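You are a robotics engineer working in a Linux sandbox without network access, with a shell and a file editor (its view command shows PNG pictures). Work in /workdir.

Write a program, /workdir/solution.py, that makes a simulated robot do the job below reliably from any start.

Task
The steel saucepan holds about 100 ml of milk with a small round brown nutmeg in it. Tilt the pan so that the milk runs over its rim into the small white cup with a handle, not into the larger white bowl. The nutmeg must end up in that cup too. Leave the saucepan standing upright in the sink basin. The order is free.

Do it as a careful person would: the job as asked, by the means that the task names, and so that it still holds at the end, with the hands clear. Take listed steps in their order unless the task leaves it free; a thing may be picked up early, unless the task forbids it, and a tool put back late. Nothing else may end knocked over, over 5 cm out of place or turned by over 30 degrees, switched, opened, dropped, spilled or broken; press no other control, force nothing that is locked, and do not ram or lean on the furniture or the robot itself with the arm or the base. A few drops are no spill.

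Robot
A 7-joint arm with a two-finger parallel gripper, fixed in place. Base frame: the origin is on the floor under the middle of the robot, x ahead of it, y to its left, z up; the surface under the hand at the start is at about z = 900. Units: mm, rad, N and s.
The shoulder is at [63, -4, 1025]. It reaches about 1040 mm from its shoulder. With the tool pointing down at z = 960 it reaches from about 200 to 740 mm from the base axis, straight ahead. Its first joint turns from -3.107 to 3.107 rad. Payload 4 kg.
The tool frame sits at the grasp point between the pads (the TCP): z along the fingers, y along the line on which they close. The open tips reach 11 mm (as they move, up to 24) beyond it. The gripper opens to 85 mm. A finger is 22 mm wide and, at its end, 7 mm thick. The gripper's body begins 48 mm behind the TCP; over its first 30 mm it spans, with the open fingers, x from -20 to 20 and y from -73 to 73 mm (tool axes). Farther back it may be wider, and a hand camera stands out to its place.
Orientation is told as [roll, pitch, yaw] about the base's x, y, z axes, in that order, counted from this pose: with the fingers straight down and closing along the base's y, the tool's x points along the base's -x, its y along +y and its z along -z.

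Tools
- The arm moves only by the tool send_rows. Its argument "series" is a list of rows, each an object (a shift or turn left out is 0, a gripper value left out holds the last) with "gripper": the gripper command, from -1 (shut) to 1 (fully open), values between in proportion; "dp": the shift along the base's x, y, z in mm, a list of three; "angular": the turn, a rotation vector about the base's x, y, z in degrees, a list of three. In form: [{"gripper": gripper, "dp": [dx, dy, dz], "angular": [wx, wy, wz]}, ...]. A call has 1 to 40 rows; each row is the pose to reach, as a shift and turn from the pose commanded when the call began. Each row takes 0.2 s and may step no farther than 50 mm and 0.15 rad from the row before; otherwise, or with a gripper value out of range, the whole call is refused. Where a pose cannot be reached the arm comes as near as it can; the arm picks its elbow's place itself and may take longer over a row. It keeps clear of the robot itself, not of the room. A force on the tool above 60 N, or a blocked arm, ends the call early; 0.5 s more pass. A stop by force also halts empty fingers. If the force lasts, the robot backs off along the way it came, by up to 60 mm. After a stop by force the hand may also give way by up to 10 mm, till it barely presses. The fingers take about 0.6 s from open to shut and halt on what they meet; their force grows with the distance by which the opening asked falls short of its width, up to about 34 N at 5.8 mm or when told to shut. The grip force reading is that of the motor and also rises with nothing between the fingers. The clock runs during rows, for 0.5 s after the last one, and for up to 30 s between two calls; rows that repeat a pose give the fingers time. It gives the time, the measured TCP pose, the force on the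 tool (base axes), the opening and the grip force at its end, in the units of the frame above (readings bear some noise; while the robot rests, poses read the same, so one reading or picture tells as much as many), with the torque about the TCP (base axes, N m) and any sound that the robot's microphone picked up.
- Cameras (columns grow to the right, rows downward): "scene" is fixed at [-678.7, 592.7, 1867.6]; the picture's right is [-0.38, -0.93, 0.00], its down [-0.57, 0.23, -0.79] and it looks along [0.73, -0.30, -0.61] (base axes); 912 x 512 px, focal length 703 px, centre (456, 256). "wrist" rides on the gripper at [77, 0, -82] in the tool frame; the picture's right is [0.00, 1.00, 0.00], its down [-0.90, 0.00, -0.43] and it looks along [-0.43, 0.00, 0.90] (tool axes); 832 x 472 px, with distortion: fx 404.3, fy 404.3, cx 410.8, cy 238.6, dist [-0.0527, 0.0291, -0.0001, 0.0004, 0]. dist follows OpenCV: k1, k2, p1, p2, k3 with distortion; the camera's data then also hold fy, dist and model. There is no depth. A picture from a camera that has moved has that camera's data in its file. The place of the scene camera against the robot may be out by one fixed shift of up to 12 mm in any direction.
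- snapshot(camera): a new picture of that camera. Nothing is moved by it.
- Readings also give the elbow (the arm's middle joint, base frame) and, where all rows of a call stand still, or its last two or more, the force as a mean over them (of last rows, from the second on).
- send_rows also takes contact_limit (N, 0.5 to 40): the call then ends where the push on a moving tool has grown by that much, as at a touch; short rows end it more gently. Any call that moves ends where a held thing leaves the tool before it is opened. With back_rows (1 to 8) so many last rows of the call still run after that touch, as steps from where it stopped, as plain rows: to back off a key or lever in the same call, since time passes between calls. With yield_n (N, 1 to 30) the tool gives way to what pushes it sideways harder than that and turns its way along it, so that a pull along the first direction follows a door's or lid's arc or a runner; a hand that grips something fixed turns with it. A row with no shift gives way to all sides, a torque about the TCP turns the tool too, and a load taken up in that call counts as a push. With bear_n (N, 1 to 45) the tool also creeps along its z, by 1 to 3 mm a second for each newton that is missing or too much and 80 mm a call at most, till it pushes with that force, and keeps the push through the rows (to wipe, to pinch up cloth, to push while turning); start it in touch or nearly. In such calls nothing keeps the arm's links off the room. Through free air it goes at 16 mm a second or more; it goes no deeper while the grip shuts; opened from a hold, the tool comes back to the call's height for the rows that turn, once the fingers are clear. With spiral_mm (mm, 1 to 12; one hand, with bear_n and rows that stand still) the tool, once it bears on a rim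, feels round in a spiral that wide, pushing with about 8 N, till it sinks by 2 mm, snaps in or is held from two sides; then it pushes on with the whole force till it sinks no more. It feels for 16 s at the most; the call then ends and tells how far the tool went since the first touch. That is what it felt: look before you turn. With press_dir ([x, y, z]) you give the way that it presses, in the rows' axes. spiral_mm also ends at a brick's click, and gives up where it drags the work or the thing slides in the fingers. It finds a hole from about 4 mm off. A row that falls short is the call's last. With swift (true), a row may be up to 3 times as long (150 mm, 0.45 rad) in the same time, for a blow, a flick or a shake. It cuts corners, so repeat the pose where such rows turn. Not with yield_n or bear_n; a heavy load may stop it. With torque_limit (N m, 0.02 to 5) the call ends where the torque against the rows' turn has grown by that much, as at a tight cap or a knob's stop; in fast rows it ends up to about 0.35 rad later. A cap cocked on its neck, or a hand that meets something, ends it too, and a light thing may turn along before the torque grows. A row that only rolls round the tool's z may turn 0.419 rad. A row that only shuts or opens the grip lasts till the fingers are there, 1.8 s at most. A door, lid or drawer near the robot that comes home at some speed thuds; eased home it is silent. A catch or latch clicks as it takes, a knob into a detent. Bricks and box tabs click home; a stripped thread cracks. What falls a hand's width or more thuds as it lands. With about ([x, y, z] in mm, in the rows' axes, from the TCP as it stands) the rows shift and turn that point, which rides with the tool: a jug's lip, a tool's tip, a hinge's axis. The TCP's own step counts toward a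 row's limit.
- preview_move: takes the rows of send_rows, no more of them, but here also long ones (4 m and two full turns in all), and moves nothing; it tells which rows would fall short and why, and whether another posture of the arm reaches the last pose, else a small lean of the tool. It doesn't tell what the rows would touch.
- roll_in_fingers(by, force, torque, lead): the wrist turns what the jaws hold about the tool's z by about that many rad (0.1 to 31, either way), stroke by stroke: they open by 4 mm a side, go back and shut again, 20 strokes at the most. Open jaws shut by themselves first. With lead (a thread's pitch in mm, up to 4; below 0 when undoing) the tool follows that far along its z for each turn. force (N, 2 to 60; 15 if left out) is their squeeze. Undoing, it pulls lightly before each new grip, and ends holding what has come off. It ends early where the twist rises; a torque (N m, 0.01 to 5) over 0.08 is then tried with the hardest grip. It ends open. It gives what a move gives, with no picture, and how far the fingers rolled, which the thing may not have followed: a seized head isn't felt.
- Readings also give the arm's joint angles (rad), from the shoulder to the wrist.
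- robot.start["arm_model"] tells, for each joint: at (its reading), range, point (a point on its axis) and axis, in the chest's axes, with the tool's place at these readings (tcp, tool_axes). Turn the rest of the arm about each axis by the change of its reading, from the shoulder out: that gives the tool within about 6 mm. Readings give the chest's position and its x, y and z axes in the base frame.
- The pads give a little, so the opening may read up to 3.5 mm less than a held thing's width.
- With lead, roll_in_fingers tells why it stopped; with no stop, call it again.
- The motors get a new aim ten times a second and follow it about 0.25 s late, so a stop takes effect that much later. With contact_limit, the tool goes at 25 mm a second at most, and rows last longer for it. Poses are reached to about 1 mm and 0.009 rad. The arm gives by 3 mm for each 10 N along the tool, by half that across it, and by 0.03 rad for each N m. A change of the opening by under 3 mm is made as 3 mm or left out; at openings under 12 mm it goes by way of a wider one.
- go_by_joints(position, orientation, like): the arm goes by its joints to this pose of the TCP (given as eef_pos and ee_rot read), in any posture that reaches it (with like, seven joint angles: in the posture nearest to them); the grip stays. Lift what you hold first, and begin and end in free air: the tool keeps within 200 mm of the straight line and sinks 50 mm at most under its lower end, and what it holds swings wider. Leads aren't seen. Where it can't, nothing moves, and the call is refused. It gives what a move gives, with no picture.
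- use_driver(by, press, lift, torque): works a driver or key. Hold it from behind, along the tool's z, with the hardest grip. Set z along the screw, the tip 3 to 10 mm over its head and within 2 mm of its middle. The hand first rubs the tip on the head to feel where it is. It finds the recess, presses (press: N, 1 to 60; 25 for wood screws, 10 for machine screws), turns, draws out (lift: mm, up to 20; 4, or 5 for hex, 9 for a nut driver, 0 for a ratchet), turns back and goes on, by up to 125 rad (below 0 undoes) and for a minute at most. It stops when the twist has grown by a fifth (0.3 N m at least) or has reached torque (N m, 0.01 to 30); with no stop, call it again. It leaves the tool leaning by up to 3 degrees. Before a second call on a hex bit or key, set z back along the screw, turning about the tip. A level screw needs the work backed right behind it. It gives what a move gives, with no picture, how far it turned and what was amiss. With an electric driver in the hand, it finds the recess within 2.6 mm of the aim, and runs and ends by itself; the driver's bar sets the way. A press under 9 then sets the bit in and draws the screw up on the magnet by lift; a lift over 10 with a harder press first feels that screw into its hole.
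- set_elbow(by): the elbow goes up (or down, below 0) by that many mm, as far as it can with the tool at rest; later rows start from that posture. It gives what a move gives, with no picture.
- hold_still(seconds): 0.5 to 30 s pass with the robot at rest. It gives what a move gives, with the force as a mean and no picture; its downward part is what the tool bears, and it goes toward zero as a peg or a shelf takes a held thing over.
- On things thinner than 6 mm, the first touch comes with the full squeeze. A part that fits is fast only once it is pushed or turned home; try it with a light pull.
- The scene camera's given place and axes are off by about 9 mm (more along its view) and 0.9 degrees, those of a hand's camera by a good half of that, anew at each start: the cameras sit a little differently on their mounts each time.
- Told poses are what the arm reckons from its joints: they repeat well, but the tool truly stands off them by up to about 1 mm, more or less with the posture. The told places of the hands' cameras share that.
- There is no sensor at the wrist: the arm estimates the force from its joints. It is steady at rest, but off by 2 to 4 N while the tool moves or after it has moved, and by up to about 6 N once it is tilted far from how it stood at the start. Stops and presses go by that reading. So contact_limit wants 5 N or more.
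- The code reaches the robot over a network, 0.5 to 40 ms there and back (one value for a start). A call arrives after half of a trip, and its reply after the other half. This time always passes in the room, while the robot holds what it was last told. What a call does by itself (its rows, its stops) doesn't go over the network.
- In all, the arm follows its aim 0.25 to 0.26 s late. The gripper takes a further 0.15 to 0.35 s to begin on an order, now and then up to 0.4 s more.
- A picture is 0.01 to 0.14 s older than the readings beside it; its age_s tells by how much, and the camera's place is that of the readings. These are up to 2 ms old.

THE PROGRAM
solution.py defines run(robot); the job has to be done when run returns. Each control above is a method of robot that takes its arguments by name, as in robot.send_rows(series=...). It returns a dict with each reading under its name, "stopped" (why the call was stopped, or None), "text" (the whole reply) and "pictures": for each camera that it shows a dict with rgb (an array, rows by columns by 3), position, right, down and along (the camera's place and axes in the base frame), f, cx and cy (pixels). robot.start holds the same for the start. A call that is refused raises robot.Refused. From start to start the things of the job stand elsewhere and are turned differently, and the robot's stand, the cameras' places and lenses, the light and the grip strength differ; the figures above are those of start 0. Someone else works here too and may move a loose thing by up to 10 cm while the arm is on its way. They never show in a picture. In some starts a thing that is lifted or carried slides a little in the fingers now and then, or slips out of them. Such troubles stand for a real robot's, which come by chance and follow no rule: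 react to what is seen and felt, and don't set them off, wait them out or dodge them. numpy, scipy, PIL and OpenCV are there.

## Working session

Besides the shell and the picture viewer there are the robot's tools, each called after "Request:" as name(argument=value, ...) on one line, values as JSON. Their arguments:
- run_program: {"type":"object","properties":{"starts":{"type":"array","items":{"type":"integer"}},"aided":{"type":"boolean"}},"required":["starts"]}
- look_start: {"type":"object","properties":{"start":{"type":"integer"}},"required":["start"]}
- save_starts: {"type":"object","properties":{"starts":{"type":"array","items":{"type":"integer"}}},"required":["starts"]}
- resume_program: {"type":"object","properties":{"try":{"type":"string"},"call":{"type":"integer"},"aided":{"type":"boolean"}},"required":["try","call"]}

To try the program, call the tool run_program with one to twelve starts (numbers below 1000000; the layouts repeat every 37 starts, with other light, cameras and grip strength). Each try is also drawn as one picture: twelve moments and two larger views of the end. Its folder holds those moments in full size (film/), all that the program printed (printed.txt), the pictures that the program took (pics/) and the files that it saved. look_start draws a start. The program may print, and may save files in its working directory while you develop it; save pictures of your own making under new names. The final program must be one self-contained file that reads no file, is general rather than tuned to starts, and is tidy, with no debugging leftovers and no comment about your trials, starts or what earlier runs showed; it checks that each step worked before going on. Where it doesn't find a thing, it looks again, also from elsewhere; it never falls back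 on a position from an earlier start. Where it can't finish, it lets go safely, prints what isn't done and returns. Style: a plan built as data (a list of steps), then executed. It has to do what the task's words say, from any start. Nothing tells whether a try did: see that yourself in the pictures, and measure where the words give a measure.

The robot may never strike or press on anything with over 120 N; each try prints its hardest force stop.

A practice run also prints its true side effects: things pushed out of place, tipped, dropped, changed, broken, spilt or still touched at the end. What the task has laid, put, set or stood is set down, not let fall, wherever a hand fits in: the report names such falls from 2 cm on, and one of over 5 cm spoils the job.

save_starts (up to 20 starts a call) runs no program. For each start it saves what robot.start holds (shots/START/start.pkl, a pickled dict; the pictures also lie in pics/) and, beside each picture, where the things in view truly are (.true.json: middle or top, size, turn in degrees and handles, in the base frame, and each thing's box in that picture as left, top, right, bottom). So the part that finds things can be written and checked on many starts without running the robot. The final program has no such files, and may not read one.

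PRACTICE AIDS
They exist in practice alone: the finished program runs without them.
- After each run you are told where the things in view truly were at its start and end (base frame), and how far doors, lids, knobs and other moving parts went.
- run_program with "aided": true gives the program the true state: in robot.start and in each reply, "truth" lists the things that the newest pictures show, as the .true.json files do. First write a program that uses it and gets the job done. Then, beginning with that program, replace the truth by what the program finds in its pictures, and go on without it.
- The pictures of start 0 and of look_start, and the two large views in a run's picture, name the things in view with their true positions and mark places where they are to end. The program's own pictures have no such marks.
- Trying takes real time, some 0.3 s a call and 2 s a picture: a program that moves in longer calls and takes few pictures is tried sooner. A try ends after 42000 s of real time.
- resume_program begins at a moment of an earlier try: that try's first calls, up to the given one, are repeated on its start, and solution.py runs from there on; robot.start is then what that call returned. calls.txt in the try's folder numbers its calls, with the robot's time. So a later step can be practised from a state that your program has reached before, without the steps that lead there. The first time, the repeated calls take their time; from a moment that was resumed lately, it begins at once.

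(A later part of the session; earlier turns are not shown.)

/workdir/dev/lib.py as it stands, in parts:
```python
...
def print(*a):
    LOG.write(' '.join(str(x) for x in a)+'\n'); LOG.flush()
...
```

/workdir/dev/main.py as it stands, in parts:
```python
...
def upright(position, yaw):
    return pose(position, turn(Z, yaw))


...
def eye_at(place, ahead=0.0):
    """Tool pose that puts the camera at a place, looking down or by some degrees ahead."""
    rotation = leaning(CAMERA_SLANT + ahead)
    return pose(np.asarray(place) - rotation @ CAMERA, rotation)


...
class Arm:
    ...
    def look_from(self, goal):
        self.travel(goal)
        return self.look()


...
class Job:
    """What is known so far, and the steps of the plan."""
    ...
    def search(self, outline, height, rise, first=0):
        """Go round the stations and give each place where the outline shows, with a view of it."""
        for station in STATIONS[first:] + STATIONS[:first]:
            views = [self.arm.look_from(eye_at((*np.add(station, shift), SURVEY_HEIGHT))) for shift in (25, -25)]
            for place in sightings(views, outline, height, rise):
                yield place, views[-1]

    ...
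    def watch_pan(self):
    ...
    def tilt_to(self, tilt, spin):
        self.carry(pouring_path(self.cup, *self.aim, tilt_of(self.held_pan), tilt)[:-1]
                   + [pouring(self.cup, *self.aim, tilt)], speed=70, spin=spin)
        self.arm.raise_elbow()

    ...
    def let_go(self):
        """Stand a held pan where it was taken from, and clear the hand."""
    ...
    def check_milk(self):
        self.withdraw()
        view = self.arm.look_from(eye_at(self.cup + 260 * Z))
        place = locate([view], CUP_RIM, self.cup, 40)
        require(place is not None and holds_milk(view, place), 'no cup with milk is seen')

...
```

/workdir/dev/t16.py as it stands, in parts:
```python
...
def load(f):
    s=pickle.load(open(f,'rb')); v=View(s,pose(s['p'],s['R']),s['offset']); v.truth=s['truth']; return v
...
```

View /workdir/dev/m.png

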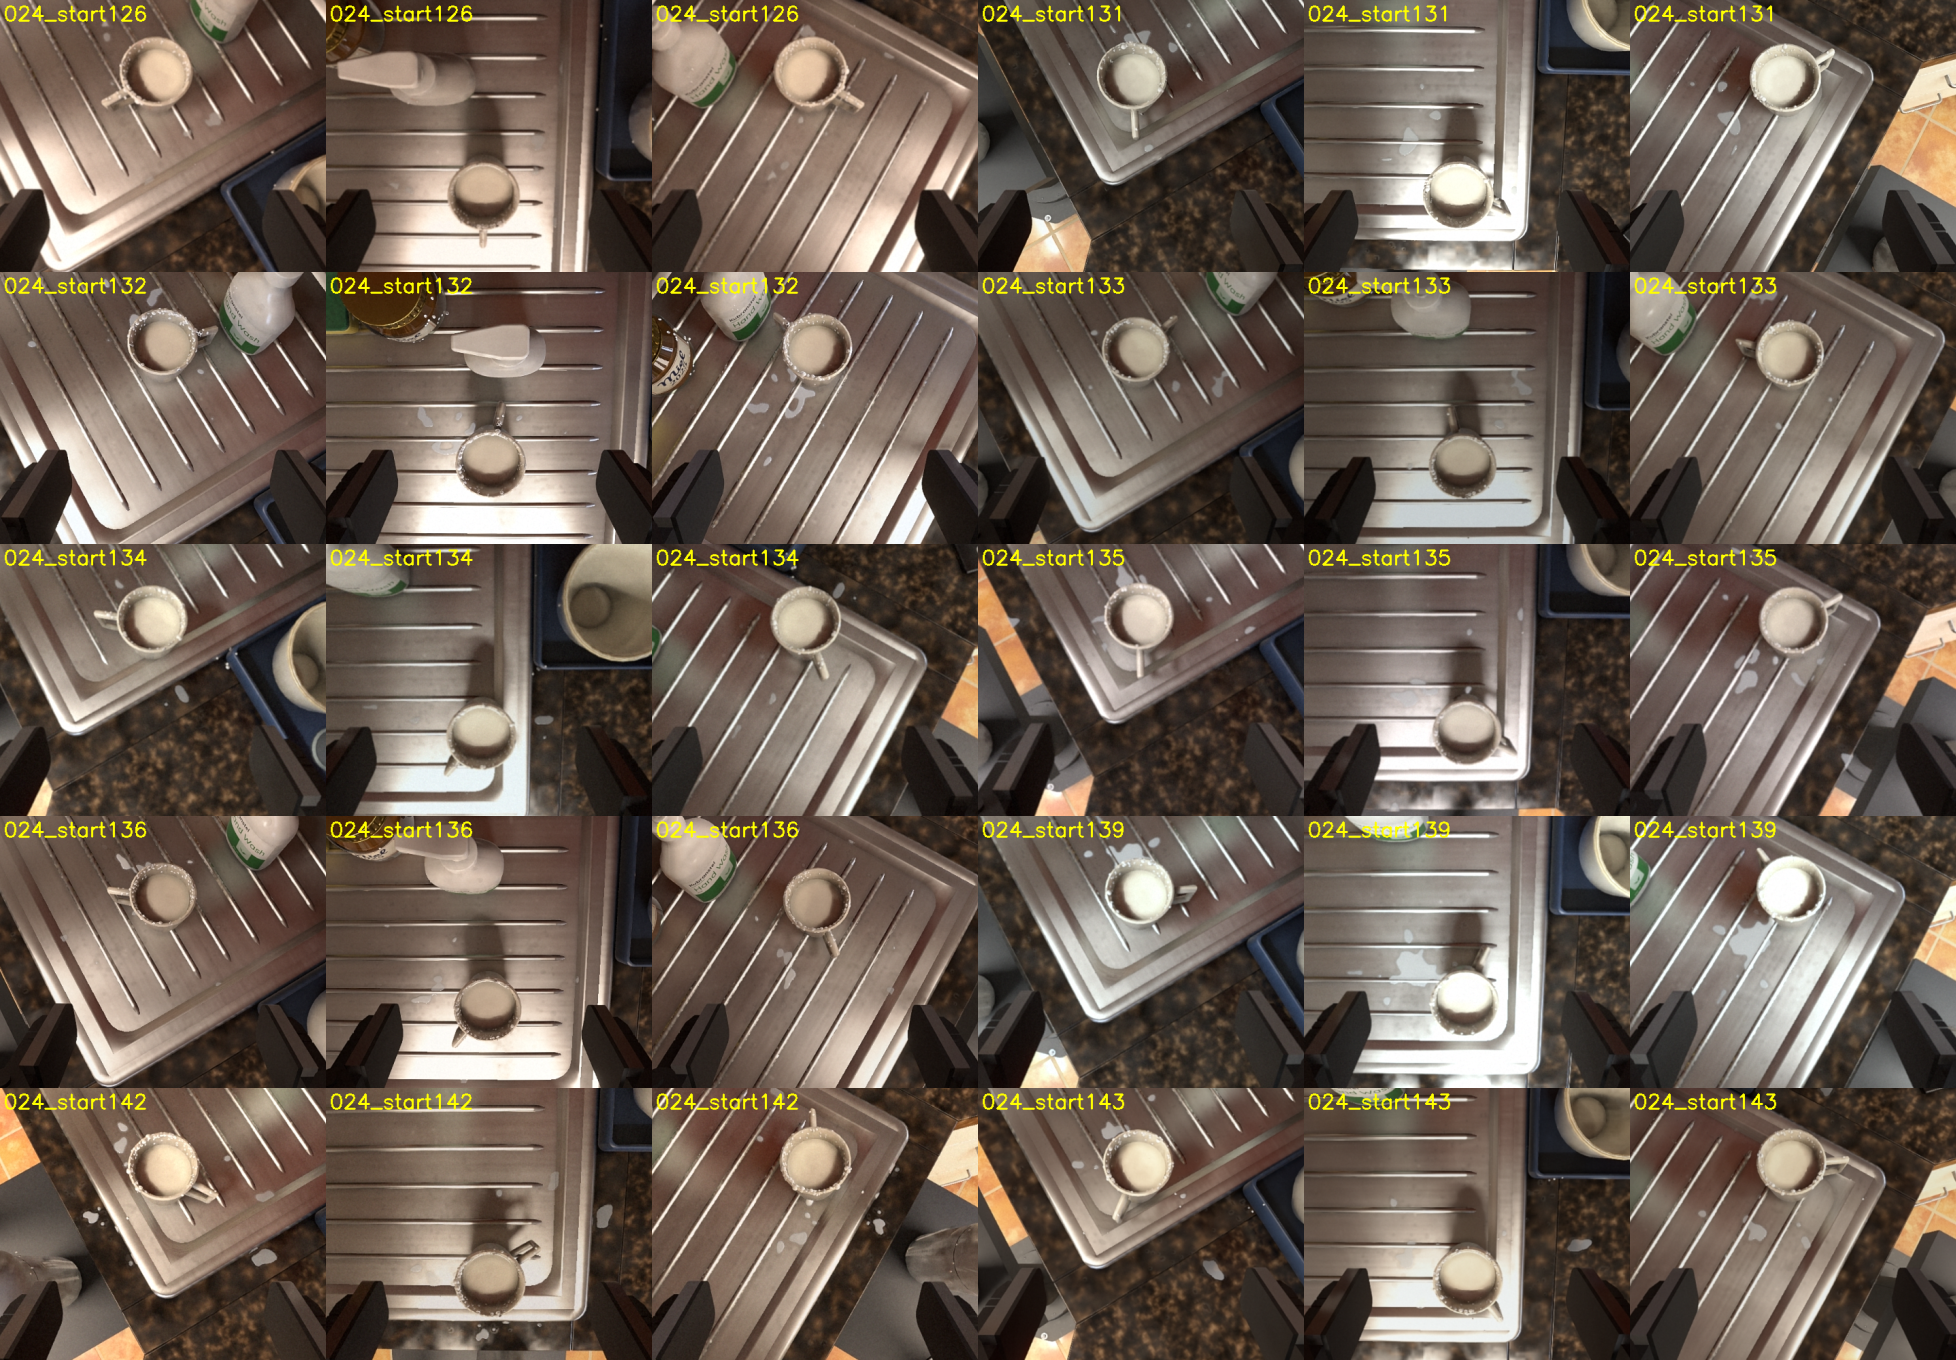

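```bash
cd /workdir && sed -n 191,220p runs/024_start126/log.txt | cut -c1-200 | grep -v "  st"; cat dev/t6.py
```

```text
 look 49 None
 look 50 None
LOC find_pan pan [502.3, 190.1, 980.5] [0.78, 0.75] ok
 look 51 None
LOC find_pan pan [501.3, 189.9, 979.0] [0.73] ok
HANDLE -1.5
STEP find_pan 212.7 cpu 0.89 offset [-7.5, 0.3, 8.5] cuperr None
 look 52 None
LOC grip_pan pan [501.6, 189.8, 980.0] [0.73] ok
HANDLE -1.5
 look 53 None
LOC grip_pan near [500.6, 189.5, 980.0] [0.73] ok
 look 54 None
LOC grip_pan near [500.6, 189.1, 980.8] [0.73] ok
 look 55 None
STEP grip_pan 229.8 cpu 0.61 offset [-7.3, 0.8, 8.7] cuperr None
 look 56 None
import pickle,glob,sys,numpy as np
from scipy.optimize import least_squares
exec(open('main.py').read())
ims=[]
for run,ns in [(a.split(':')[0],a.split(':')[1].split(',')) for a in sys.argv[1:]]:
    for n in ns:
        f=glob.glob(f'../runs/{run}/snap{int(n):02d}_*.pkl')[0]; s=pickle.load(open(f,'rb'))
        t=next((t for t in s['truth'] if t['name']=='saucepan'),None)
        v=View(s,pose(s['p'],s['R']),s['offset'])
        nominal=v.tool@np.linalg.inv(GRIP)
        print(run,n,s['tag'],t and (t['centre'],t['tilt'],t['size']),'nominal',apply(nominal,(-70,0,-40)).round(),round(tilt_of(nominal),1))
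        im=v.rgb.copy()
        for p in v.project(apply(nominal,HELD_RIM[2][::4])): cv2.circle(im,tuple(int(x) for x in p),1,(255,0,0),-1)
        cv2.putText(im,f'{run} {n}',(5,20),0,0.7,(255,255,0),2)
        ims.append(im)
while len(ims)%2: ims.append(ims[0]*0)
cv2.imwrite('m.png',np.vstack([np.hstack(ims[i:i+2]) for i in range(0,len(ims),2)])[:,:,::-1])
```

```bash
cd /workdir/dev; python3 t6.py 024_start126:47,48 024_start126:30,31,32,33; ls ../runs/024_start126/snap*
```

```text
024_start126 47 grip_pan None nominal [ 379.  181. 1103.] 10.2
024_start126 48 grip_pan None nominal [343. 181. 985.] 0.4
024_start126 30 check_cup None nominal [428.  91. 984.] 2.8
024_start126 31 aim_pan None nominal [406. 160. 960.] 4.7
024_start126 32 aim_pan None nominal [ 404.  156. 1019.] 37.7
024_start126 33 aim_pan None nominal [ 410.   73. 1071.] 51.9
../runs/024_start126/snap00_find_pan.pkl
../runs/024_start126/snap01_find_pan.pkl
../runs/024_start126/snap02_find_pan.pkl
../runs/024_start126/snap03_calibrate.pkl
../runs/024_start126/snap04_calibrate.pkl
../runs/024_start126/snap05_calibrate.pkl
../runs/024_start126/snap06_find_sink.pkl
../runs/024_start126/snap07_find_sink.pkl
../runs/024_start126/snap08_find_cup.pkl
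../runs/024_start126/snap09_find_cup.pkl
../runs/024_start126/snap10_find_cup.pkl
../runs/024_start126/snap11_look_round_cup.pkl
../runs/024_start126/snap12_look_round_cup.pkl
../runs/024_start126/snap13_look_round_cup.pkl
../runs/024_start126/snap14_map_clutter.pkl
../runs/024_start126/snap15_map_clutter.pkl
../runs/024_start126/snap16_map_clutter.pkl
../runs/024_start126/snap17_map_clutter.pkl
../runs/024_start126/snap18_map_clutter.pkl
../runs/024_start126/snap19_map_clutter.pkl
../runs/024_start126/snap20_map_clutter.pkl
../runs/024_start126/snap21_map_clutter.pkl
../runs/024_start126/snap22_map_clutter.pkl
../runs/024_start126/snap23_map_clutter.pkl
../runs/024_start126/snap24_grip_pan.pkl
../runs/024_start126/snap25_grip_pan.pkl
../runs/024_start126/snap26_grip_pan.pkl
../runs/024_start126/snap27_grip_pan.pkl
../runs/024_start126/snap28_lift_pan.pkl
../runs/024_start126/snap29_lift_pan.pkl
../runs/024_start126/snap30_check_cup.pkl
../runs/024_start126/snap31_aim_pan.pkl
../runs/024_start126/snap32_aim_pan.pkl
../runs/024_start126/snap33_aim_pan.pkl
../runs/024_start126/snap34_pour_milk.pkl
../runs/024_start126/snap35_pour_nutmeg.pkl
../runs/024_start126/snap36_pour_nutmeg.pkl
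../runs/024_start126/snap37_pour_nutmeg.pkl
../runs/024_start126/snap38_pour_nutmeg.pkl
../runs/024_start126/snap39_pour_nutmeg.pkl
../runs/024_start126/snap40_pour_nutmeg.pkl
../runs/024_start126/snap41_pour_nutmeg.pkl
../runs/024_start126/snap42_pour_nutmeg.pkl
../runs/024_start126/snap43_stand_in_sink.pkl
../runs/024_start126/snap44_find_pan.pkl
../runs/024_start126/snap45_find_pan.pkl
../runs/024_start126/snap46_find_pan.pkl
../runs/024_start126/snap47_grip_pan.pkl
../runs/024_start126/snap48_grip_pan.pkl
../runs/024_start126/snap49_find_pan.pkl
../runs/024_start126/snap50_find_pan.pkl
../runs/024_start126/snap51_find_pan.pkl
../runs/024_start126/snap52_grip_pan.pkl
../runs/024_start126/snap53_grip_pan.pkl
../runs/024_start126/snap54_grip_pan.pkl
../runs/024_start126/snap55_grip_pan.pkl
../runs/024_start126/snap56_lift_pan.pkl
../runs/024_start126/snap57_lift_pan.pkl
../runs/024_start126/snap58_stand_in_sink.pkl
../runs/024_start126/snap59_stand_in_sink.pkl
../runs/024_start126/snap60_check_pan.pkl
../runs/024_start126/snap61_check_milk.pkl
../runs/024_start126/snap62_check_nutmeg.pkl
../runs/024_start126/snap63_check_nutmeg.pkl
../runs/024_start126/snap64_check_nutmeg.pkl
```

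View /workdir/dev/m.png

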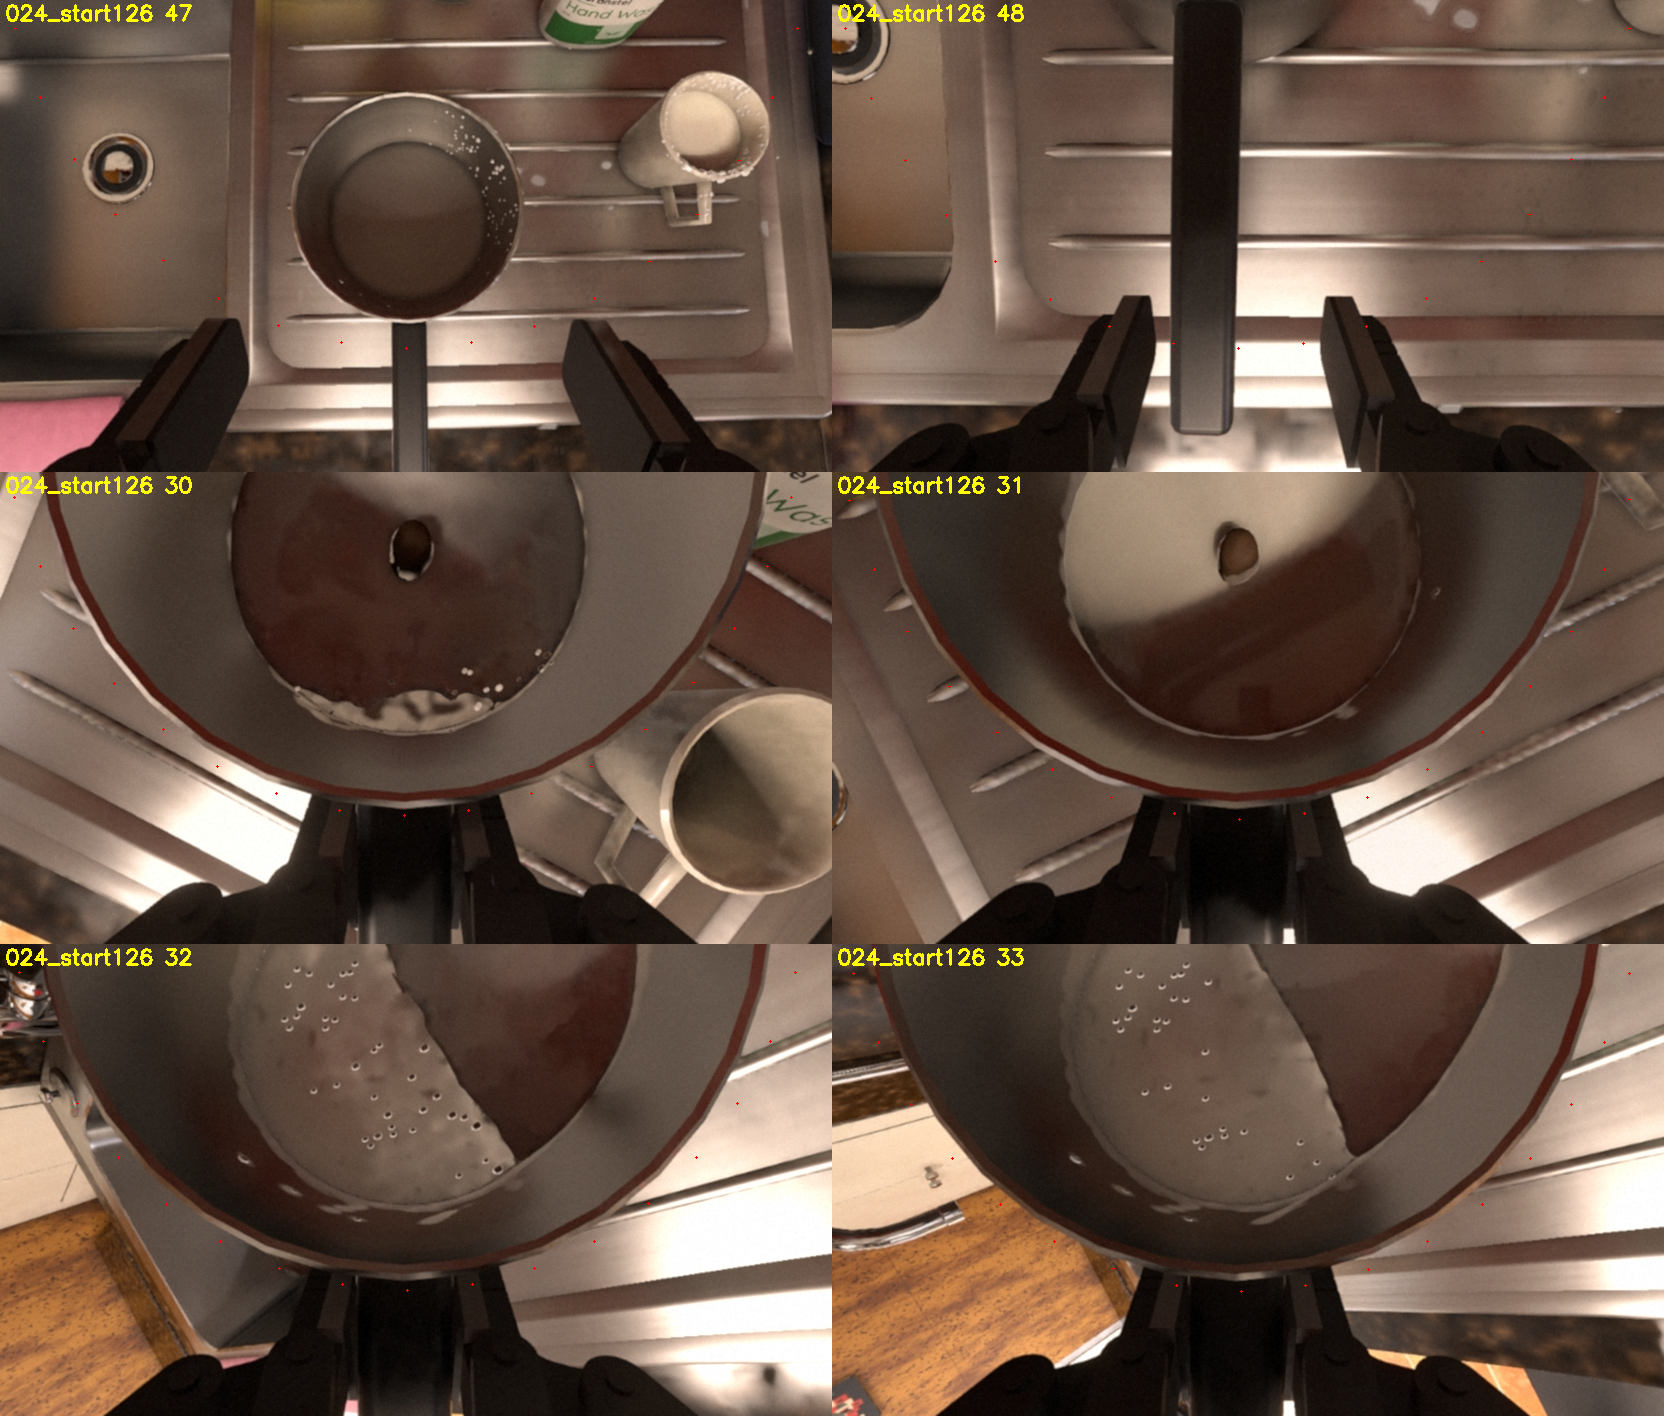

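```bash
cd /workdir && python3 - <<'EOF'
import re,glob,ast,numpy as np
for d in sorted(glob.glob('runs/024*'))+sorted(glob.glob('runs/018*')):
    out=[];qs=[]
    for l in open(d+'/log.txt'):
        m=re.search(r' q (\[[^\]]*\])',l)
        if m: qs.append(ast.literal_eval(m.group(1)))
        if l.startswith('STEP') and qs:
            q=np.array(qs); i=np.abs(q[:,0]).argmax()
            out.append(f"{l.split()[1][:9]}:{q[i,0]:.1f}")
            qs=[]
    print(d[5:],' '.join(out))
EOF
sed -n 74,142p runs/024_start126/log.txt | grep -E "  st|STEP|POUR" | sed -E 's/F \[[^]]*\]//' | cut -c1-200
```

```text
024_start126 get_ready:0.8 find_pan:0.1 calibrate:1.1 find_sink:0.7 find_cup:0.5 look_roun:2.8 map_clutt:1.7 grip_pan:1.8 lift_pan:0.1 check_cup:-0.1 aim_pan:-0.4 pour_milk:-0.7 pour_nutm:2.8 get_ready:3.1 find_pan:-0.0 get_ready:0.1 find_pan:-0.0 grip_pan:0.1 lift_pan:0.1 stand_in_:0.5 check_pan:0.4 check_mil:-0.7 check_nut:-0.7
024_start131 get_ready:-0.3 find_pan:-0.1 calibrate:0.4 find_sink:0.5 find_cup:0.2 look_roun:1.8 map_clutt:1.8 grip_pan:1.8 lift_pan:-0.1 check_cup:-0.1 aim_pan:-0.3 pour_milk:-0.6 pour_nutm:-2.1 stand_in_:-2.1 check_pan:-2.1 check_mil:-3.0 check_nut:-2.0
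024_start132 get_ready:0.9 find_pan:0.1 calibrate:1.1 find_sink:0.7 find_cup:0.5 look_roun:1.8 map_clutt:1.6 grip_pan:0.9 lift_pan:0.1 check_cup:0.1 get_ready:-0.8 find_pan:0.1 find_cup:0.1 look_roun:1.1 map_clutt:1.8 grip_pan:1.8 lift_pan:0.1 check_cup:0.1 aim_pan:0.7 pour_milk:-0.4 pour_nutm:-0.9 stand_in_:0.5 check_pan:0.5 check_mil:-0.4 check_nut:0.9
024_start133 get_ready:1.3 find_pan:-0.0 calibrate:1.1 find_sink:0.7 find_cup:0.5 look_roun:1.2 map_clutt:1.8 grip_pan:1.8 lift_pan:-0.0 check_cup:-0.1 aim_pan:0.4 pour_milk:-0.6 pour_nutm:-1.1 stand_in_:0.6 check_pan:0.5 check_mil:0.4 check_nut:0.5
024_start134 get_ready:1.0 find_pan:0.1 calibrate:1.1 find_sink:0.8 find_cup:0.6 look_roun:1.8 map_clutt:1.7 grip_pan:1.8 lift_pan:0.1 check_cup:0.0 aim_pan:-0.4 pour_milk:-0.8 pour_nutm:-1.4 stand_in_:0.6 check_pan:0.6 check_mil:0.5 check_nut:-0.5
024_start135 get_ready:-0.0 find_pan:-0.0 calibrate:0.8 find_sink:0.7 find_cup:0.4 look_roun:1.2 map_clutt:1.7 grip_pan:1.8 lift_pan:0.1 check_cup:-0.3 aim_pan:0.4 pour_milk:-0.5 pour_nutm:-1.3 stand_in_:0.6 check_pan:0.6 check_mil:0.6 check_nut:1.0
024_start136 get_ready:0.5 find_pan:-0.1 calibrate:0.9 find_sink:0.7 find_cup:0.5 look_roun:3.1 get_ready:3.1 find_pan:-0.0 find_cup:-0.1 look_roun:1.0 map_clutt:1.6 grip_pan:1.4 lift_pan:0.1 check_cup:-0.5 aim_pan:-0.5 pour_milk:-0.8 pour_nutm:-1.0 stand_in_:0.6 check_pan:0.6 check_mil:0.6 check_nut:1.2
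024_start139 get_ready:-2.2 find_pan:-0.1 calibrate:1.0 find_sink:0.7 find_cup:0.4 look_roun:1.1 map_clutt:1.8 grip_pan:1.8 lift_pan:-0.1 check_cup:-0.2 aim_pan:-0.3 pour_milk:-0.5 pour_nutm:-1.8 stand_in_:-2.1 check_pan:-2.0 check_mil:-2.1 check_nut:-2.1
024_start142 get_ready:0.8 find_pan:0.5 calibrate:1.3 find_sink:0.8 find_cup:0.6 look_roun:1.2 map_clutt:1.2 grip_pan:0.6 lift_pan:0.6 check_cup:0.5 aim_pan:0.7 pour_milk:-0.5 pour_nutm:-1.2 stand_in_:0.8 check_pan:0.7 check_mil:0.6 check_nut:0.9
024_start143 get_ready:-0.1 find_pan:-0.0 calibrate:0.9 find_sink:0.7 find_cup:0.5 look_roun:1.2 map_clutt:1.7 grip_pan:1.8 lift_pan:0.1 check_cup:-0.3 aim_pan:0.4 pour_milk:-0.5 pour_nutm:-1.3 stand_in_:0.7 check_pan:0.6 check_mil:0.5 check_nut:0.4
018_start11 get_ready:-0.1 find_pan:0.1 calibrate:1.1 find_sink:0.8 find_cup:0.6 look_roun:1.2 map_clutt:1.3 grip_pan:0.6 lift_pan:0.2 check_cup:0.2 aim_pan:0.4 pour_milk:-0.5 pour_nutm:-1.5 stand_in_:-2.1 check_pan:-2.1 check_mil:-2.0 check_nut:-2.4
018_start13 get_ready:1.2 find_pan:-0.0 calibrate:1.1 find_sink:0.7 find_cup:0.5 look_roun:1.8 map_clutt:1.9 grip_pan:1.8 lift_pan:-0.1 check_cup:-0.1 get_ready:0.3 get_ready:-0.5 get_ready:-0.5 get_ready:-0.5 get_ready:-0.5 get_ready:-0.9 get_ready:-0.5
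018_start14 get_ready:1.8 find_pan:-0.1 calibrate:0.7 find_sink:0.8 find_cup:0.5 look_roun:1.2 map_clutt:1.7 grip_pan:1.8 lift_pan:-0.0 check_cup:-0.1 aim_pan:0.4 pour_milk:0.0 pour_nutm:-1.8 stand_in_:-2.2 check_pan:-2.2 check_mil:-2.1 check_nut:-2.7
018_start17 get_ready:-0.2 find_pan:-0.1 calibrate:1.0 find_sink:0.7 find_cup:0.4 look_roun:1.1 map_clutt:1.8 grip_pan:1.8 get_ready:-0.1 find_pan:0.1 find_cup:0.1 look_roun:0.9 map_clutt:1.8 grip_pan:1.8 lift_pan:0.1 check_cup:-0.0 aim_pan:-0.5 pour_milk:-0.9 pour_nutm:-1.3 stand_in_:0.6 check_pan:0.5 check_mil:0.4 check_nut:0.6
018_start30 get_ready:0.5 find_pan:0.1 calibrate:0.9 find_sink:0.8 find_cup:0.5 look_roun:1.3 map_clutt:1.4 grip_pan:0.8 lift_pan:0.1 check_cup:-0.1 aim_pan:0.5 pour_milk:-0.7 pour_nutm:-1.0 stand_in_:0.5 check_pan:0.6 check_mil:0.6 check_nut:1.3
018_start33 get_ready:0.9 find_pan:-0.2 calibrate:0.9 find_sink:0.9 find_cup:0.8 look_roun:0.8 map_clutt:1.2 grip_pan:0.4 lift_pan:0.4 check_cup:0.3 aim_pan:-0.5 pour_milk:-0.8 pour_nutm:-1.4 stand_in_:0.4 check_pan:0.6 check_mil:0.4 check_nut:0.8
018_start7 get_ready:-0.4 find_pan:-0.1 calibrate:1.0 find_sink:0.6 find_cup:0.3 look_roun:1.8 map_clutt:1.9 grip_pan:1.8 lift_pan:-0.1 check_cup:-0.0 aim_pan:-0.3 pour_milk:-0.7 pour_nutm:-1.8 stand_in_:-2.1 check_pan:-2.1 check_mil:-2.1 check_nut:-1.7
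018_start9 get_ready:1.0 find_pan:0.4 calibrate:1.1 find_sink:0.6 find_cup:0.3 look_roun:1.1 map_clutt:1.4 grip_pan:0.7 lift_pan:0.4 check_cup:0.5 aim_pan:0.7 pour_milk:-0.5 pour_nutm:-1.1 get_ready:0.3 find_pan:0.4 grip_pan:0.4 lift_pan:0.4 stand_in_:0.6 check_pan:0.5 check_mil:-0.4 check_nut:0.5
  st 84.9 ('position', [365.80284304334094, 70.00000000000001, 1222.8386522290727]) [365.5, 70.4, 1223.3] [-0.002, 0.445, 3.142]  w 85.1 q [-0.028, -0.297, -0.237, 1.614, 0.021, 1.379, -0.213] el [-65
  st 87.5 rows8 [355.6, 179.2, 1119.9] [0.002, 0.534, -3.142]  w 85.1 q [0.096, -0.241, -0.599, 1.916, 0.239, 1.025, -0.792] el [-43.1, -15.9, 1433.0] 
  st 89.1 rows2 [355.6, 179.3, 1120.0] [0.002, 0.534, -3.142]  w 48.1 q [0.096, -0.241, -0.599, 1.916, 0.239, 1.025, -0.792] el [-43.1, -15.9, 1433.0] 
  st 91.3 rows8 [322.5, 179.4, 1005.5] [0.003, 0.346, 3.138]  w 48.3 q [0.101, -0.098, -0.67, 2.131, 0.244, 0.855, -0.92] el [16.1, -10.9, 1443.1] 
  st 94.3 rows12 [323.4, 180.4, 961.2] [-0.002, 0.352, -3.138]  w 48.1 q [0.113, -0.005, -0.719, 2.239, 0.396, 0.702, -1.107] el [53.7, -8.1, 1445.8] 
  st 95.7 rows2 [323.4, 180.4, 961.2] [-0.002, 0.352, -3.138]  w 27.1 q [0.113, -0.005, -0.719, 2.239, 0.396, 0.702, -1.105] el [53.7, -8.1, 1445.8] 
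  st 98.0 rows9 [341.2, 179.9, 961.7] [-0.003, 0.352, -3.138]  w 27.1 q [0.099, 0.031, -0.698, 2.21, 0.421, 0.696, -1.087] el [69.0, -6.0, 1445.0] 
  st 99.3 rows2 [341.5, 180.1, 962.1] [0.002, 0.344, 3.14]  w 21.6 q [0.101, 0.038, -0.7, 2.201, 0.421, 0.712, -1.093] el [72.0, -5.9, 1444.9] 
STEP grip_pan 99.3 cpu 0.62 offset [-7.5, 0.3, 8.5] cuperr None
  st 101.3 rows6 [341.4, 180.2, 980.0] [-0.001, 0.354, 3.14]  w 21.6 q [0.087, -0.01, -0.691, 2.169, 0.353, 0.754, -1.011] el [51.9, -8.1, 1445.0] 
  st 103.1 rows4 [342.4, 180.2, 1003.8] [0.0, 0.331, 3.133]  w 21.6 q [0.077, -0.042, -0.663, 2.094, 0.264, 0.852, -0.902] el [38.9, -8.1, 1444.9] 
STEP lift_pan 103.1 cpu 1.02 offset [-7.5, 0.3, 8.5] cuperr None
  st 106.7 rows10 [417.3, 85.2, 1005.8] [-0.002, 0.3, -2.625]  w 21.6 q [-0.096, 0.01, -0.234, 2.037, -0.148, 0.822, 0.464] el [61.8, -5.8, 1445.9] 
STEP check_cup 106.7 cpu 0.86 offset [-7.5, 0.3, 8.5] cuperr None
POUR [-86.0, -60.0] [111.0, 99.0, 32.0, 33.0, 43.0] 1.01
  st 112.3 rows15 [391.6, 166.5, 980.1] [-0.007, 0.431, 2.691]  w 21.6 q [0.159, 0.182, -0.73, 2.046, 0.674, 0.956, -1.719] el [131.9, 4.0, 1438.9] 
  st 116.8 rows16 [391.4, 148.4, 1039.1] [-0.58, 0.017, 2.536]  w 21.6 q [-0.171, -0.112, -0.192, 2.159, -0.661, 0.827, -0.232] el [11.9, 3.0, 1442.9] 
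  st 120.3 rows12 [396.8, 61.1, 1089.1] [-0.787, -0.122, 2.533]  w 21.6 q [-0.417, -0.033, 0.105, 2.065, -0.838, 1.276, 0.19] el [46.0, 0.2, 1445.2] 
STEP aim_pan 120.3 cpu 3.04 offset [-7.5, 0.3, 8.5] cuperr None
  st 128.5 rows36 [400.8, 6.0, 1091.7] [-1.344, -0.484, 2.702]  w 21.6 q [-0.696, 0.447, 0.222, 2.058, -1.044, 1.792, 0.576] el [196.9, -122.2, 1404.0] 
STEP pour_milk 128.5 cpu 0.61 offset [-7.5, 0.3, 8.5] cuperr None
  st 131.1 rows7 [400.4, 3.9, 1092.8] [-1.417, -0.527, 2.745]  w 21.6 q [-0.714, 0.501, 0.211, 2.054, -1.052, 1.838, 0.585] el [209.9, -137.1, 1393.0] 
  st 133.5 rows7 [400.9, -1.9, 1092.5] [-1.482, -0.551, 2.77]  w 21.6 q [-0.782, 0.545, 0.141, 2.056, -1.056, 1.843, 0.588] el [210.9, -157.9, 1384.0] 
  st 135.9 rows7 [401.6, -7.7, 1093.3] [-1.56, -0.576, 2.801]  w 21.6 q [-0.867, 0.593, 0.044, 2.056, -1.061, 1.84, 0.583] el [208.1, -183.1, 1373.0] 
  st 138.4 rows7 [402.1, -17.2, 1091.8] [-1.642, -0.605, 2.857]  w 21.6 q [-0.963, 0.665, -0.077, 2.033, -1.049, 1.826, 0.555] el [203.1, -216.2, 1355.9] 
  st 140.8 rows7 [402.7, -24.8, 1090.7] [-1.721, -0.626, 2.892]  w 21.6 q [-1.033, 0.723, -0.159, 2.03, -1.045, 1.812, 0.541] el [197.1, -241.0, 1341.1] 
  st 143.8 rows10 [403.2, -32.4, 1087.8] [-1.808, -0.625, 2.999]  w 21.6 q [-1.117, 0.824, -0.314, 1.969, -1.002, 1.784, 0.487] el [189.0, -279.0, 1312.0] 
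  st 146.2 rows7 [403.4, -40.1, 1085.9] [-1.896, -0.641, 3.045]  w 21.6 q [-1.126, 0.88, -0.316, 1.965, -1.011, 1.81, 0.49] el [194.2, -293.9, 1294.9] 
  st 155.6 rows33 [390.8, 165.6, 981.2] [0.013, 0.405, 2.681]  w 21.6 q [2.829, -0.297, 1.862, 2.061, 0.796, 1.089, -1.829] el [176.1, -23.2, 1428.8] 
```

```bash
cd /workdir && ls runs/024_start139 | grep -v snap; ls runs/024_start139/film; grep -n -E "STEP|POUR|SLIDE" runs/024_start139/log.txt | sed -n 8,40p | cut -c1-150; sed -n 60,110p runs/024_start139/calls.txt | cut -c1-150
```

```text
calls.txt
clutter.npy
film
film.png
log.txt
pics
printed.txt
solution.py
00_0s.png
01_13s.png
02_32s.png
03_43s.png
04_64s.png
05_75s.png
06_96s.png
07_110s.png
08_135s.png
09_153s.png
10_181s.png
11_201s.png
93:STEP grip_pan 97.5 cpu 0.58 offset [-2.6, 0.3, -4.6] cuperr None
96:SLIDE lift_pan [-0.1, -0.0, -0.1, 0.0, -0.1, 0.0] 0.72
99:SLIDE lift_pan [-0.1, -0.0, 0.4, 0.4, -0.2, -0.1] 0.71
100:STEP lift_pan 101.4 cpu 1.19 offset [-2.6, 0.3, -4.6] cuperr None
104:SLIDE check_cup [0.9, 0.1, 1.7, 4.0, -0.6, 0.1] 0.72
106:STEP check_cup 104.9 cpu 0.89 offset [-2.6, 0.3, -4.6] cuperr None
107:POUR [-111.0, -45.0] [53.0, 128.0, 30.0, 68.0, 78.0] 0.63
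111:SLIDE aim_pan [0.0, -0.5, 1.8, 4.2, -0.2, -0.9] 0.67
114:SLIDE aim_pan [0.9, -0.7, -0.5, 5.5, -0.6, -0.8] 0.68
117:SLIDE aim_pan [1.3, -0.5, -3.4, 3.1, -0.7, -1.2] 0.63
118:STEP aim_pan 118.2 cpu 2.78 offset [-2.6, 0.3, -4.6] cuperr None
121:SLIDE pour_milk [1.8, -0.5, -3.0, 3.6, -0.3, -1.5] 0.7
122:STEP pour_milk 127.4 cpu 0.56 offset [-2.6, 0.3, -4.6] cuperr None
125:SLIDE pour_nutmeg [1.6, -0.6, -2.6, 4.1, -0.0, -1.6] 0.72
128:SLIDE pour_nutmeg [2.2, -0.6, -2.2, 4.2, -0.0, -1.5] 0.74
131:SLIDE pour_nutmeg [2.3, -0.5, -1.7, 4.2, 0.1, -1.7] 0.74
134:SLIDE pour_nutmeg [2.3, -0.5, -2.3, 4.1, 0.1, -1.6] 0.73
137:SLIDE pour_nutmeg [2.3, -0.5, -2.2, 4.2, 0.2, -1.5] 0.74
140:SLIDE pour_nutmeg [2.3, -0.5, -1.6, 4.4, 0.1, -1.5] 0.73
143:SLIDE pour_nutmeg [2.5, -0.6, -1.1, 4.5, 0.0, -1.6] 0.73
148:SLIDE pour_nutmeg [0.8, -0.3, -2.6, 3.0, -0.1, -0.8] 0.71
149:STEP pour_nutmeg 155.7 cpu 4.44 offset [-2.6, 0.3, -4.6] cuperr None
151:SLIDE stand_in_sink [0.6, -0.3, -4.5, 2.0, -0.4, -0.7] 0.7
155:SLIDE stand_in_sink [3.7, -0.1, -1.5, 4.1, 0.6, -0.2] 0.8
161:STEP stand_in_sink 175.5 cpu 1.35 offset [-2.6, 0.3, -4.6] cuperr None
166:STEP check_pan 177.4 cpu 0.12 offset [-2.6, 0.3, -4.6] cuperr None
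172:STEP check_milk 185.4 cpu 0.11 offset [-2.6, 0.3, -4.6] cuperr None
185:STEP check_nutmeg 201.1 cpu 0.89 offset [-2.6, 0.3, -4.6] cuperr None
60 89.5 s send_rows
61 89.5 s snapshot
62 92.5 s send_rows
63 92.5 s snapshot
64 93.8 s send_rows
65 96.2 s send_rows
66 97.5 s send_rows
67 97.5 s snapshot
68 99.5 s send_rows
69 99.5 s snapshot
70 101.4 s send_rows
71 101.4 s snapshot
72 104.9 s send_rows
73 104.9 s snapshot
74 110.2 s send_rows
75 110.2 s snapshot
76 114.7 s send_rows
77 114.7 s snapshot
78 118.2 s send_rows
79 118.2 s snapshot
80 127.4 s send_rows
81 127.4 s snapshot
82 129.8 s send_rows
83 129.8 s snapshot
84 132.2 s send_rows
85 132.2 s snapshot
86 134.6 s send_rows
87 134.6 s snapshot
88 137.1 s send_rows
89 137.1 s snapshot
90 139.7 s send_rows
91 139.7 s snapshot
92 142.0 s send_rows
93 142.0 s snapshot
94 144.2 s send_rows
95 144.2 s snapshot
96 152.7 s send_rows
97 155.7 s set_elbow
98 155.7 s snapshot
99 156.2 s snapshot
100 163.6 s send_rows
101 163.6 s snapshot
102 167.7 s send_rows
103 170.9 s send_rows
104 172.2 s send_rows
105 174.2 s send_rows
106 175.5 s send_rows
107 177.4 s send_rows
108 177.4 s snapshot
109 180.4 s send_rows
110 181.3 s send_rows
```

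```bash
cd /workdir && python3 - <<'EOF'
import pickle,glob
f=sorted(glob.glob('runs/018_start7/snap*check_milk.pkl'))[-1]
s=pickle.load(open(f,'rb'))
for t in s['truth']: print(t)
EOF
cat dev/e6.py | head -50; grep -E "LOC check_cup|LOC find_cup|LOC grip" runs/024_start139/log.txt
```

```text
{'name': 'saucepan', 'centre': [472.0, 488.0, 772.0], 'size': [280.0, 140.0, 80.0], 'yaw': -109.0, 'tilt': 0, 'foot_top_z': [732.0, 812.0]}
{'name': 'cup', 'centre': [438.0, -52.0, 935.0], 'size': [100.0, 68.0, 71.0], 'yaw': 80.0, 'tilt': 0, 'foot_top_z': [900.0, 971.0]}
{'name': 'sink bowl inside', 'top': [490.0, 490.0, 732.0], 'size': [405.0, 346.0], 'yaw': -90.0}
{'name': 'nutmeg', 'centre': [430.0, -75.0, 911.0], 'size': [17.0, 23.0, 18.0], 'yaw': 103.0, 'tilt': 107, 'foot_top_z': [898.0, 923.0]}
{'name': 'soap dispenser pump', 'centre': [590.0, -10.0, 1058.0], 'handles': [[590.0, -20.0, 1065.0]], 'moves': 'slides', 'axis': [0.0, 0.0, -1.0], 'now': -0.0, 'shut_open': [0.0, 13.0]}
{'name': 'soap dispenser', 'centre': [590.0, -20.0, 969.0], 'size': [78.0, 50.0, 137.0], 'yaw': -90.0, 'tilt': 0, 'foot_top_z': [900.0, 1037.0]}
{'name': 'bowl', 'centre': [550.0, -271.0, 949.0], 'size': [112.0, 107.0, 91.0], 'yaw': -90.0, 'tilt': 0, 'foot_top_z': [904.0, 995.0]}
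{'name': 'lid', 'centre': [650.0, 90.0, 984.0], 'size': [77.0, 76.0, 15.0], 'yaw': -90.0, 'tilt': 0, 'foot_top_z': [976.0, 991.0]}
{'name': 'honey jar', 'centre': [650.0, 90.0, 944.0], 'size': [90.0, 90.0, 88.0], 'yaw': -90.0, 'tilt': 0, 'foot_top_z': [900.0, 988.0]}
{'name': 'glass', 'centre': [535.0, -370.0, 964.0], 'size': [68.0, 65.0, 120.0], 'yaw': -90.0, 'tilt': 0, 'foot_top_z': [904.0, 1024.0]}
{'name': 'draining tray', 'centre': [610.0, -355.0, 917.0], 'size': [300.0, 260.0, 35.0], 'yaw': -90.0, 'tilt': 0, 'foot_top_z': [900.0, 935.0]}
{'name': 'sponge', 'centre': [650.0, 200.0, 916.0], 'corners': [[680.0, 155.0, 903.0], [680.0, 245.0, 903.0], [620.0, 245.0, 903.0], [620.0, 155.0, 929.0]], 'top_z': 932.0}
{'name': 'glass', 'centre': [535.0, -455.0, 964.0], 'size': [68.0, 65.0, 120.0], 'yaw': -90.0, 'tilt': 0, 'foot_top_z': [904.0, 1024.0]}

def run(robot):
    job = Job(robot); arm = job.arm
    arm.opening, arm.holding = -1.0, True
    job.cup, job.aim = np.array([432.8, -25.6, 971.0]) + SHIFT, (-101.0, -60.0)
    job.slide = np.array([1.2, -0.5, 3.1, 2.0, 0.5, -0.1])
    def say(tag):
        s = arm.state; print(tag, s['time'], 'w', s['gripper_width'], 'slide', job.slide.round(1))
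    if LIP != -60:
        job.tilt_to(0, spin=15)
        job.aim = (-101.0, LIP); job.carry([pouring(job.cup, *job.aim, 0)])
    for tilt in TILTS:
        job.tilt_to(tilt, spin=8)
        if arm.state['gripper_width'] < 18: say(tilt); break
        try: job.watch_pan()
        except Trouble: print("not seen"); say(tilt); break
        say(tilt)
LOC find_cup cup [386.8, -52.9, 971.0] [0.65, 0.82] ok
LOC find_cup cup [387.4, -51.1, 971.0] [0.69] ok
LOC grip_pan pan [418.6, 181.3, 980.0] [0.67] ok
LOC grip_pan near [419.5, 181.7, 981.4] [0.67] ok
LOC grip_pan near [419.8, 181.4, 981.4] [0.74] ok
LOC check_cup cup [386.2, -51.6, 971.0] [0.73] ok
```

```bash
cd /workdir && python3 - <<'EOF'
import cv2,glob,numpy as np
ims=[]
for s in (139,135,131,132):
    fs=sorted(glob.glob(f'runs/024_start{s}/pics/*wrist.png'))[-4:]
    for f in (fs[0],fs[3]):
        im=cv2.imread(f)[0:330,190:630]
        im=cv2.resize(im,None,fx=1.1,fy=1.1,interpolation=cv2.INTER_CUBIC); cv2.putText(im,str(s),(5,30),0,1,(0,255,255),2); ims.append(im)
cv2.imwrite('dev/m.png',np.vstack([np.hstack(ims[i:i+4]) for i in (0,4)]))
EOF
```

```text
(no output)
```

View /workdir/dev/m.png

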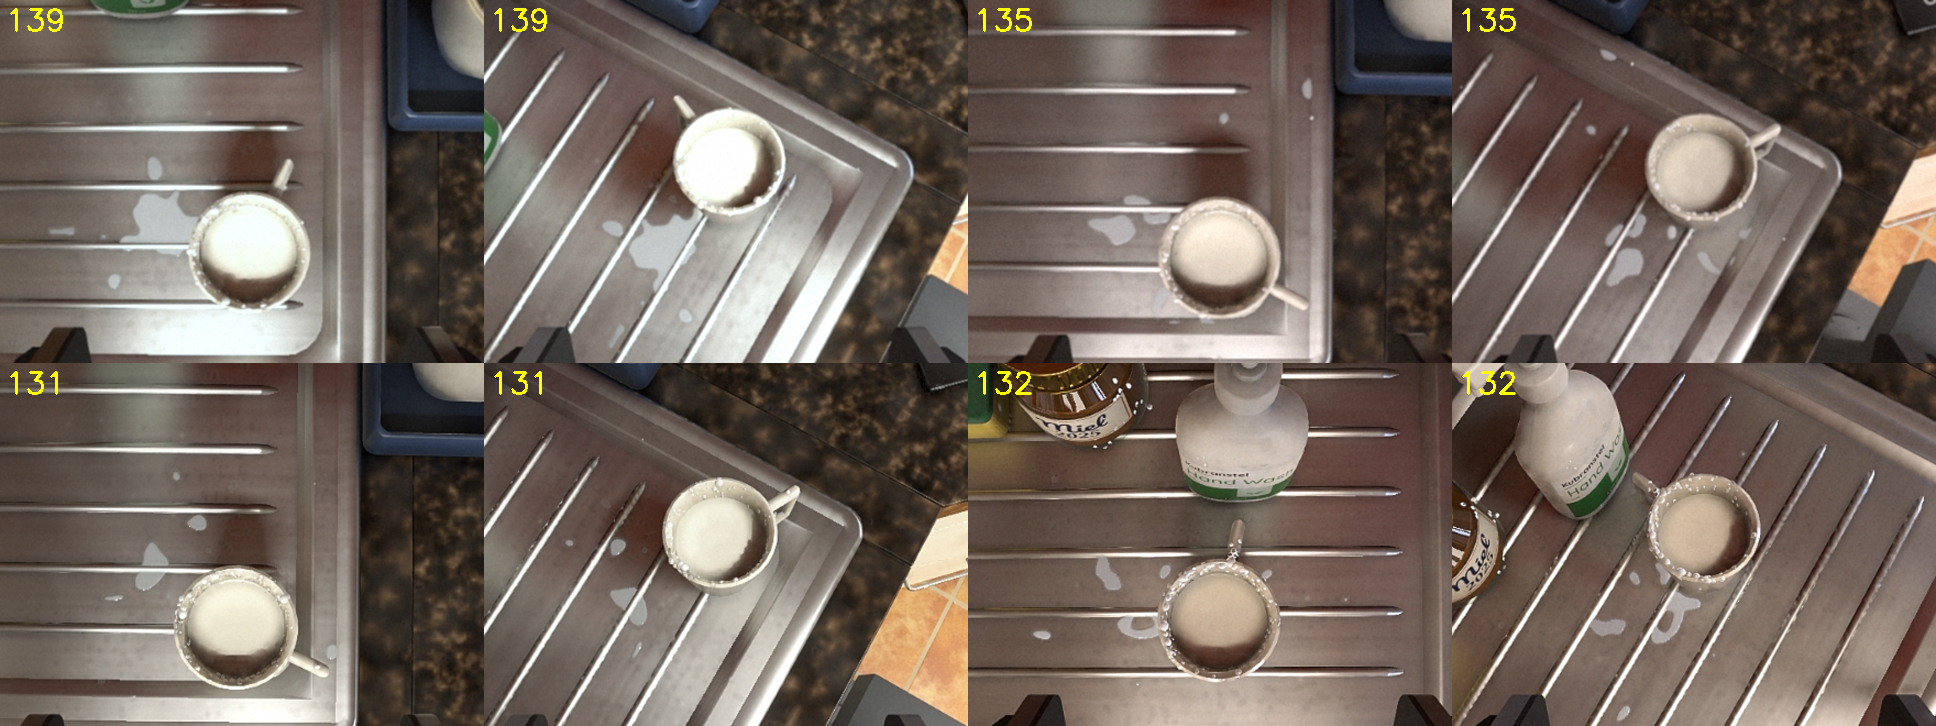

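```bash
cd /workdir/dev && cat > mkpour.py <<'EOF'
# practice harness: resume after aim_pan, pour with a variant, put the pan back, look at the drops
import re,ast,sys,glob,numpy as np
def state(run):
    L=open(f'../runs/{run}/log.txt').read().split('\n')
    end=max(i for i,l in enumerate(L) if l.startswith('STEP aim_pan'))
    L=L[:end+1]
    last=lambda p:[l for l in L if l.startswith(p)][-1]
    lst=lambda l,k=0: ast.literal_eval(re.findall(r'\[[^\]]*\]',l)[k])
    cup=(np.array(lst(last('LOC find_cup')))+lst(last('LOC check_cup')))/2
    t=float(last('STEP aim_pan').split()[2])
    call=[l.split()[0] for l in open(f'../runs/{run}/calls.txt') if l.split()[1:2]==[f'{t}']][-1]
    print(run,'call',call)
    return dict(p=lst(last('  st')),cup=cup.round(1).tolist(),aim=lst(last('POUR')),slide=lst(last('SLIDE')),offset=lst(last('STEP aim_pan')),pan=lst(last('LOC grip_pan pan')))
S=[state(f'024_start{s}') for s in (139,135,131,132,142,143)]
src=open('main.py').read()+f'''
STATES={S!r}
def run(robot):
    job = Job(robot); arm = job.arm
    s = min(STATES, key=lambda s: np.linalg.norm(np.subtract(s['p'], robot.start['eef_pos'])))
    arm.opening, arm.holding, arm.camera_offset = -1.0, True, np.array(s['offset'])
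    job.cup, job.aim, job.slide = np.array(s['cup']), s['aim'], np.array(s['slide'])
    job.clutter = np.array([[0., 0, 905]]); job.sink = np.array([500., 550, 900]); job.pan = upright(s['pan'], 0); job.in_sight = True
    variant(job)
    job.let_go()
    arm.look_from(eye_at(job.cup + (0, 40, 260)))
'''+open(sys.argv[1]).read()
open('../solution.py','w').write(src)
EOF
cat > vA.py <<'EOF'
def variant(job):
    # milk only, fast
    job.tilt_to(85, spin=9)
    job.arm.call(job.arm.robot.hold_still, seconds=2)
    job.tilt_to(0, spin=22)
    job.watch_pan()
EOF
python3 mkpour.py vA.py
cat > t18.py <<'EOF'
import cv2,glob,sys,numpy as np
ims=[]
for a in sys.argv[1:]:
  for d in sorted(glob.glob('../runs/'+a)):
    f=sorted(glob.glob(d+'/pics/*wrist.png'))[-1]
    im=cv2.imread(f)[30:400,200:680].copy(); cv2.putText(im,d[8:],(5,25),0,.8,(0,255,255),2); ims.append(cv2.resize(im,None,fx=.66,fy=.66,interpolation=cv2.INTER_AREA))
while len(ims)%6: ims.append(ims[0]*0)
cv2.imwrite('m.png',np.vstack([np.hstack(ims[i:i+6]) for i in range(0,len(ims),6)]))
EOF
```

```text
024_start139 call 79
024_start135 call 78
024_start131 call 79
024_start132 call 155
024_start142 call 77
024_start143 call 78
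```

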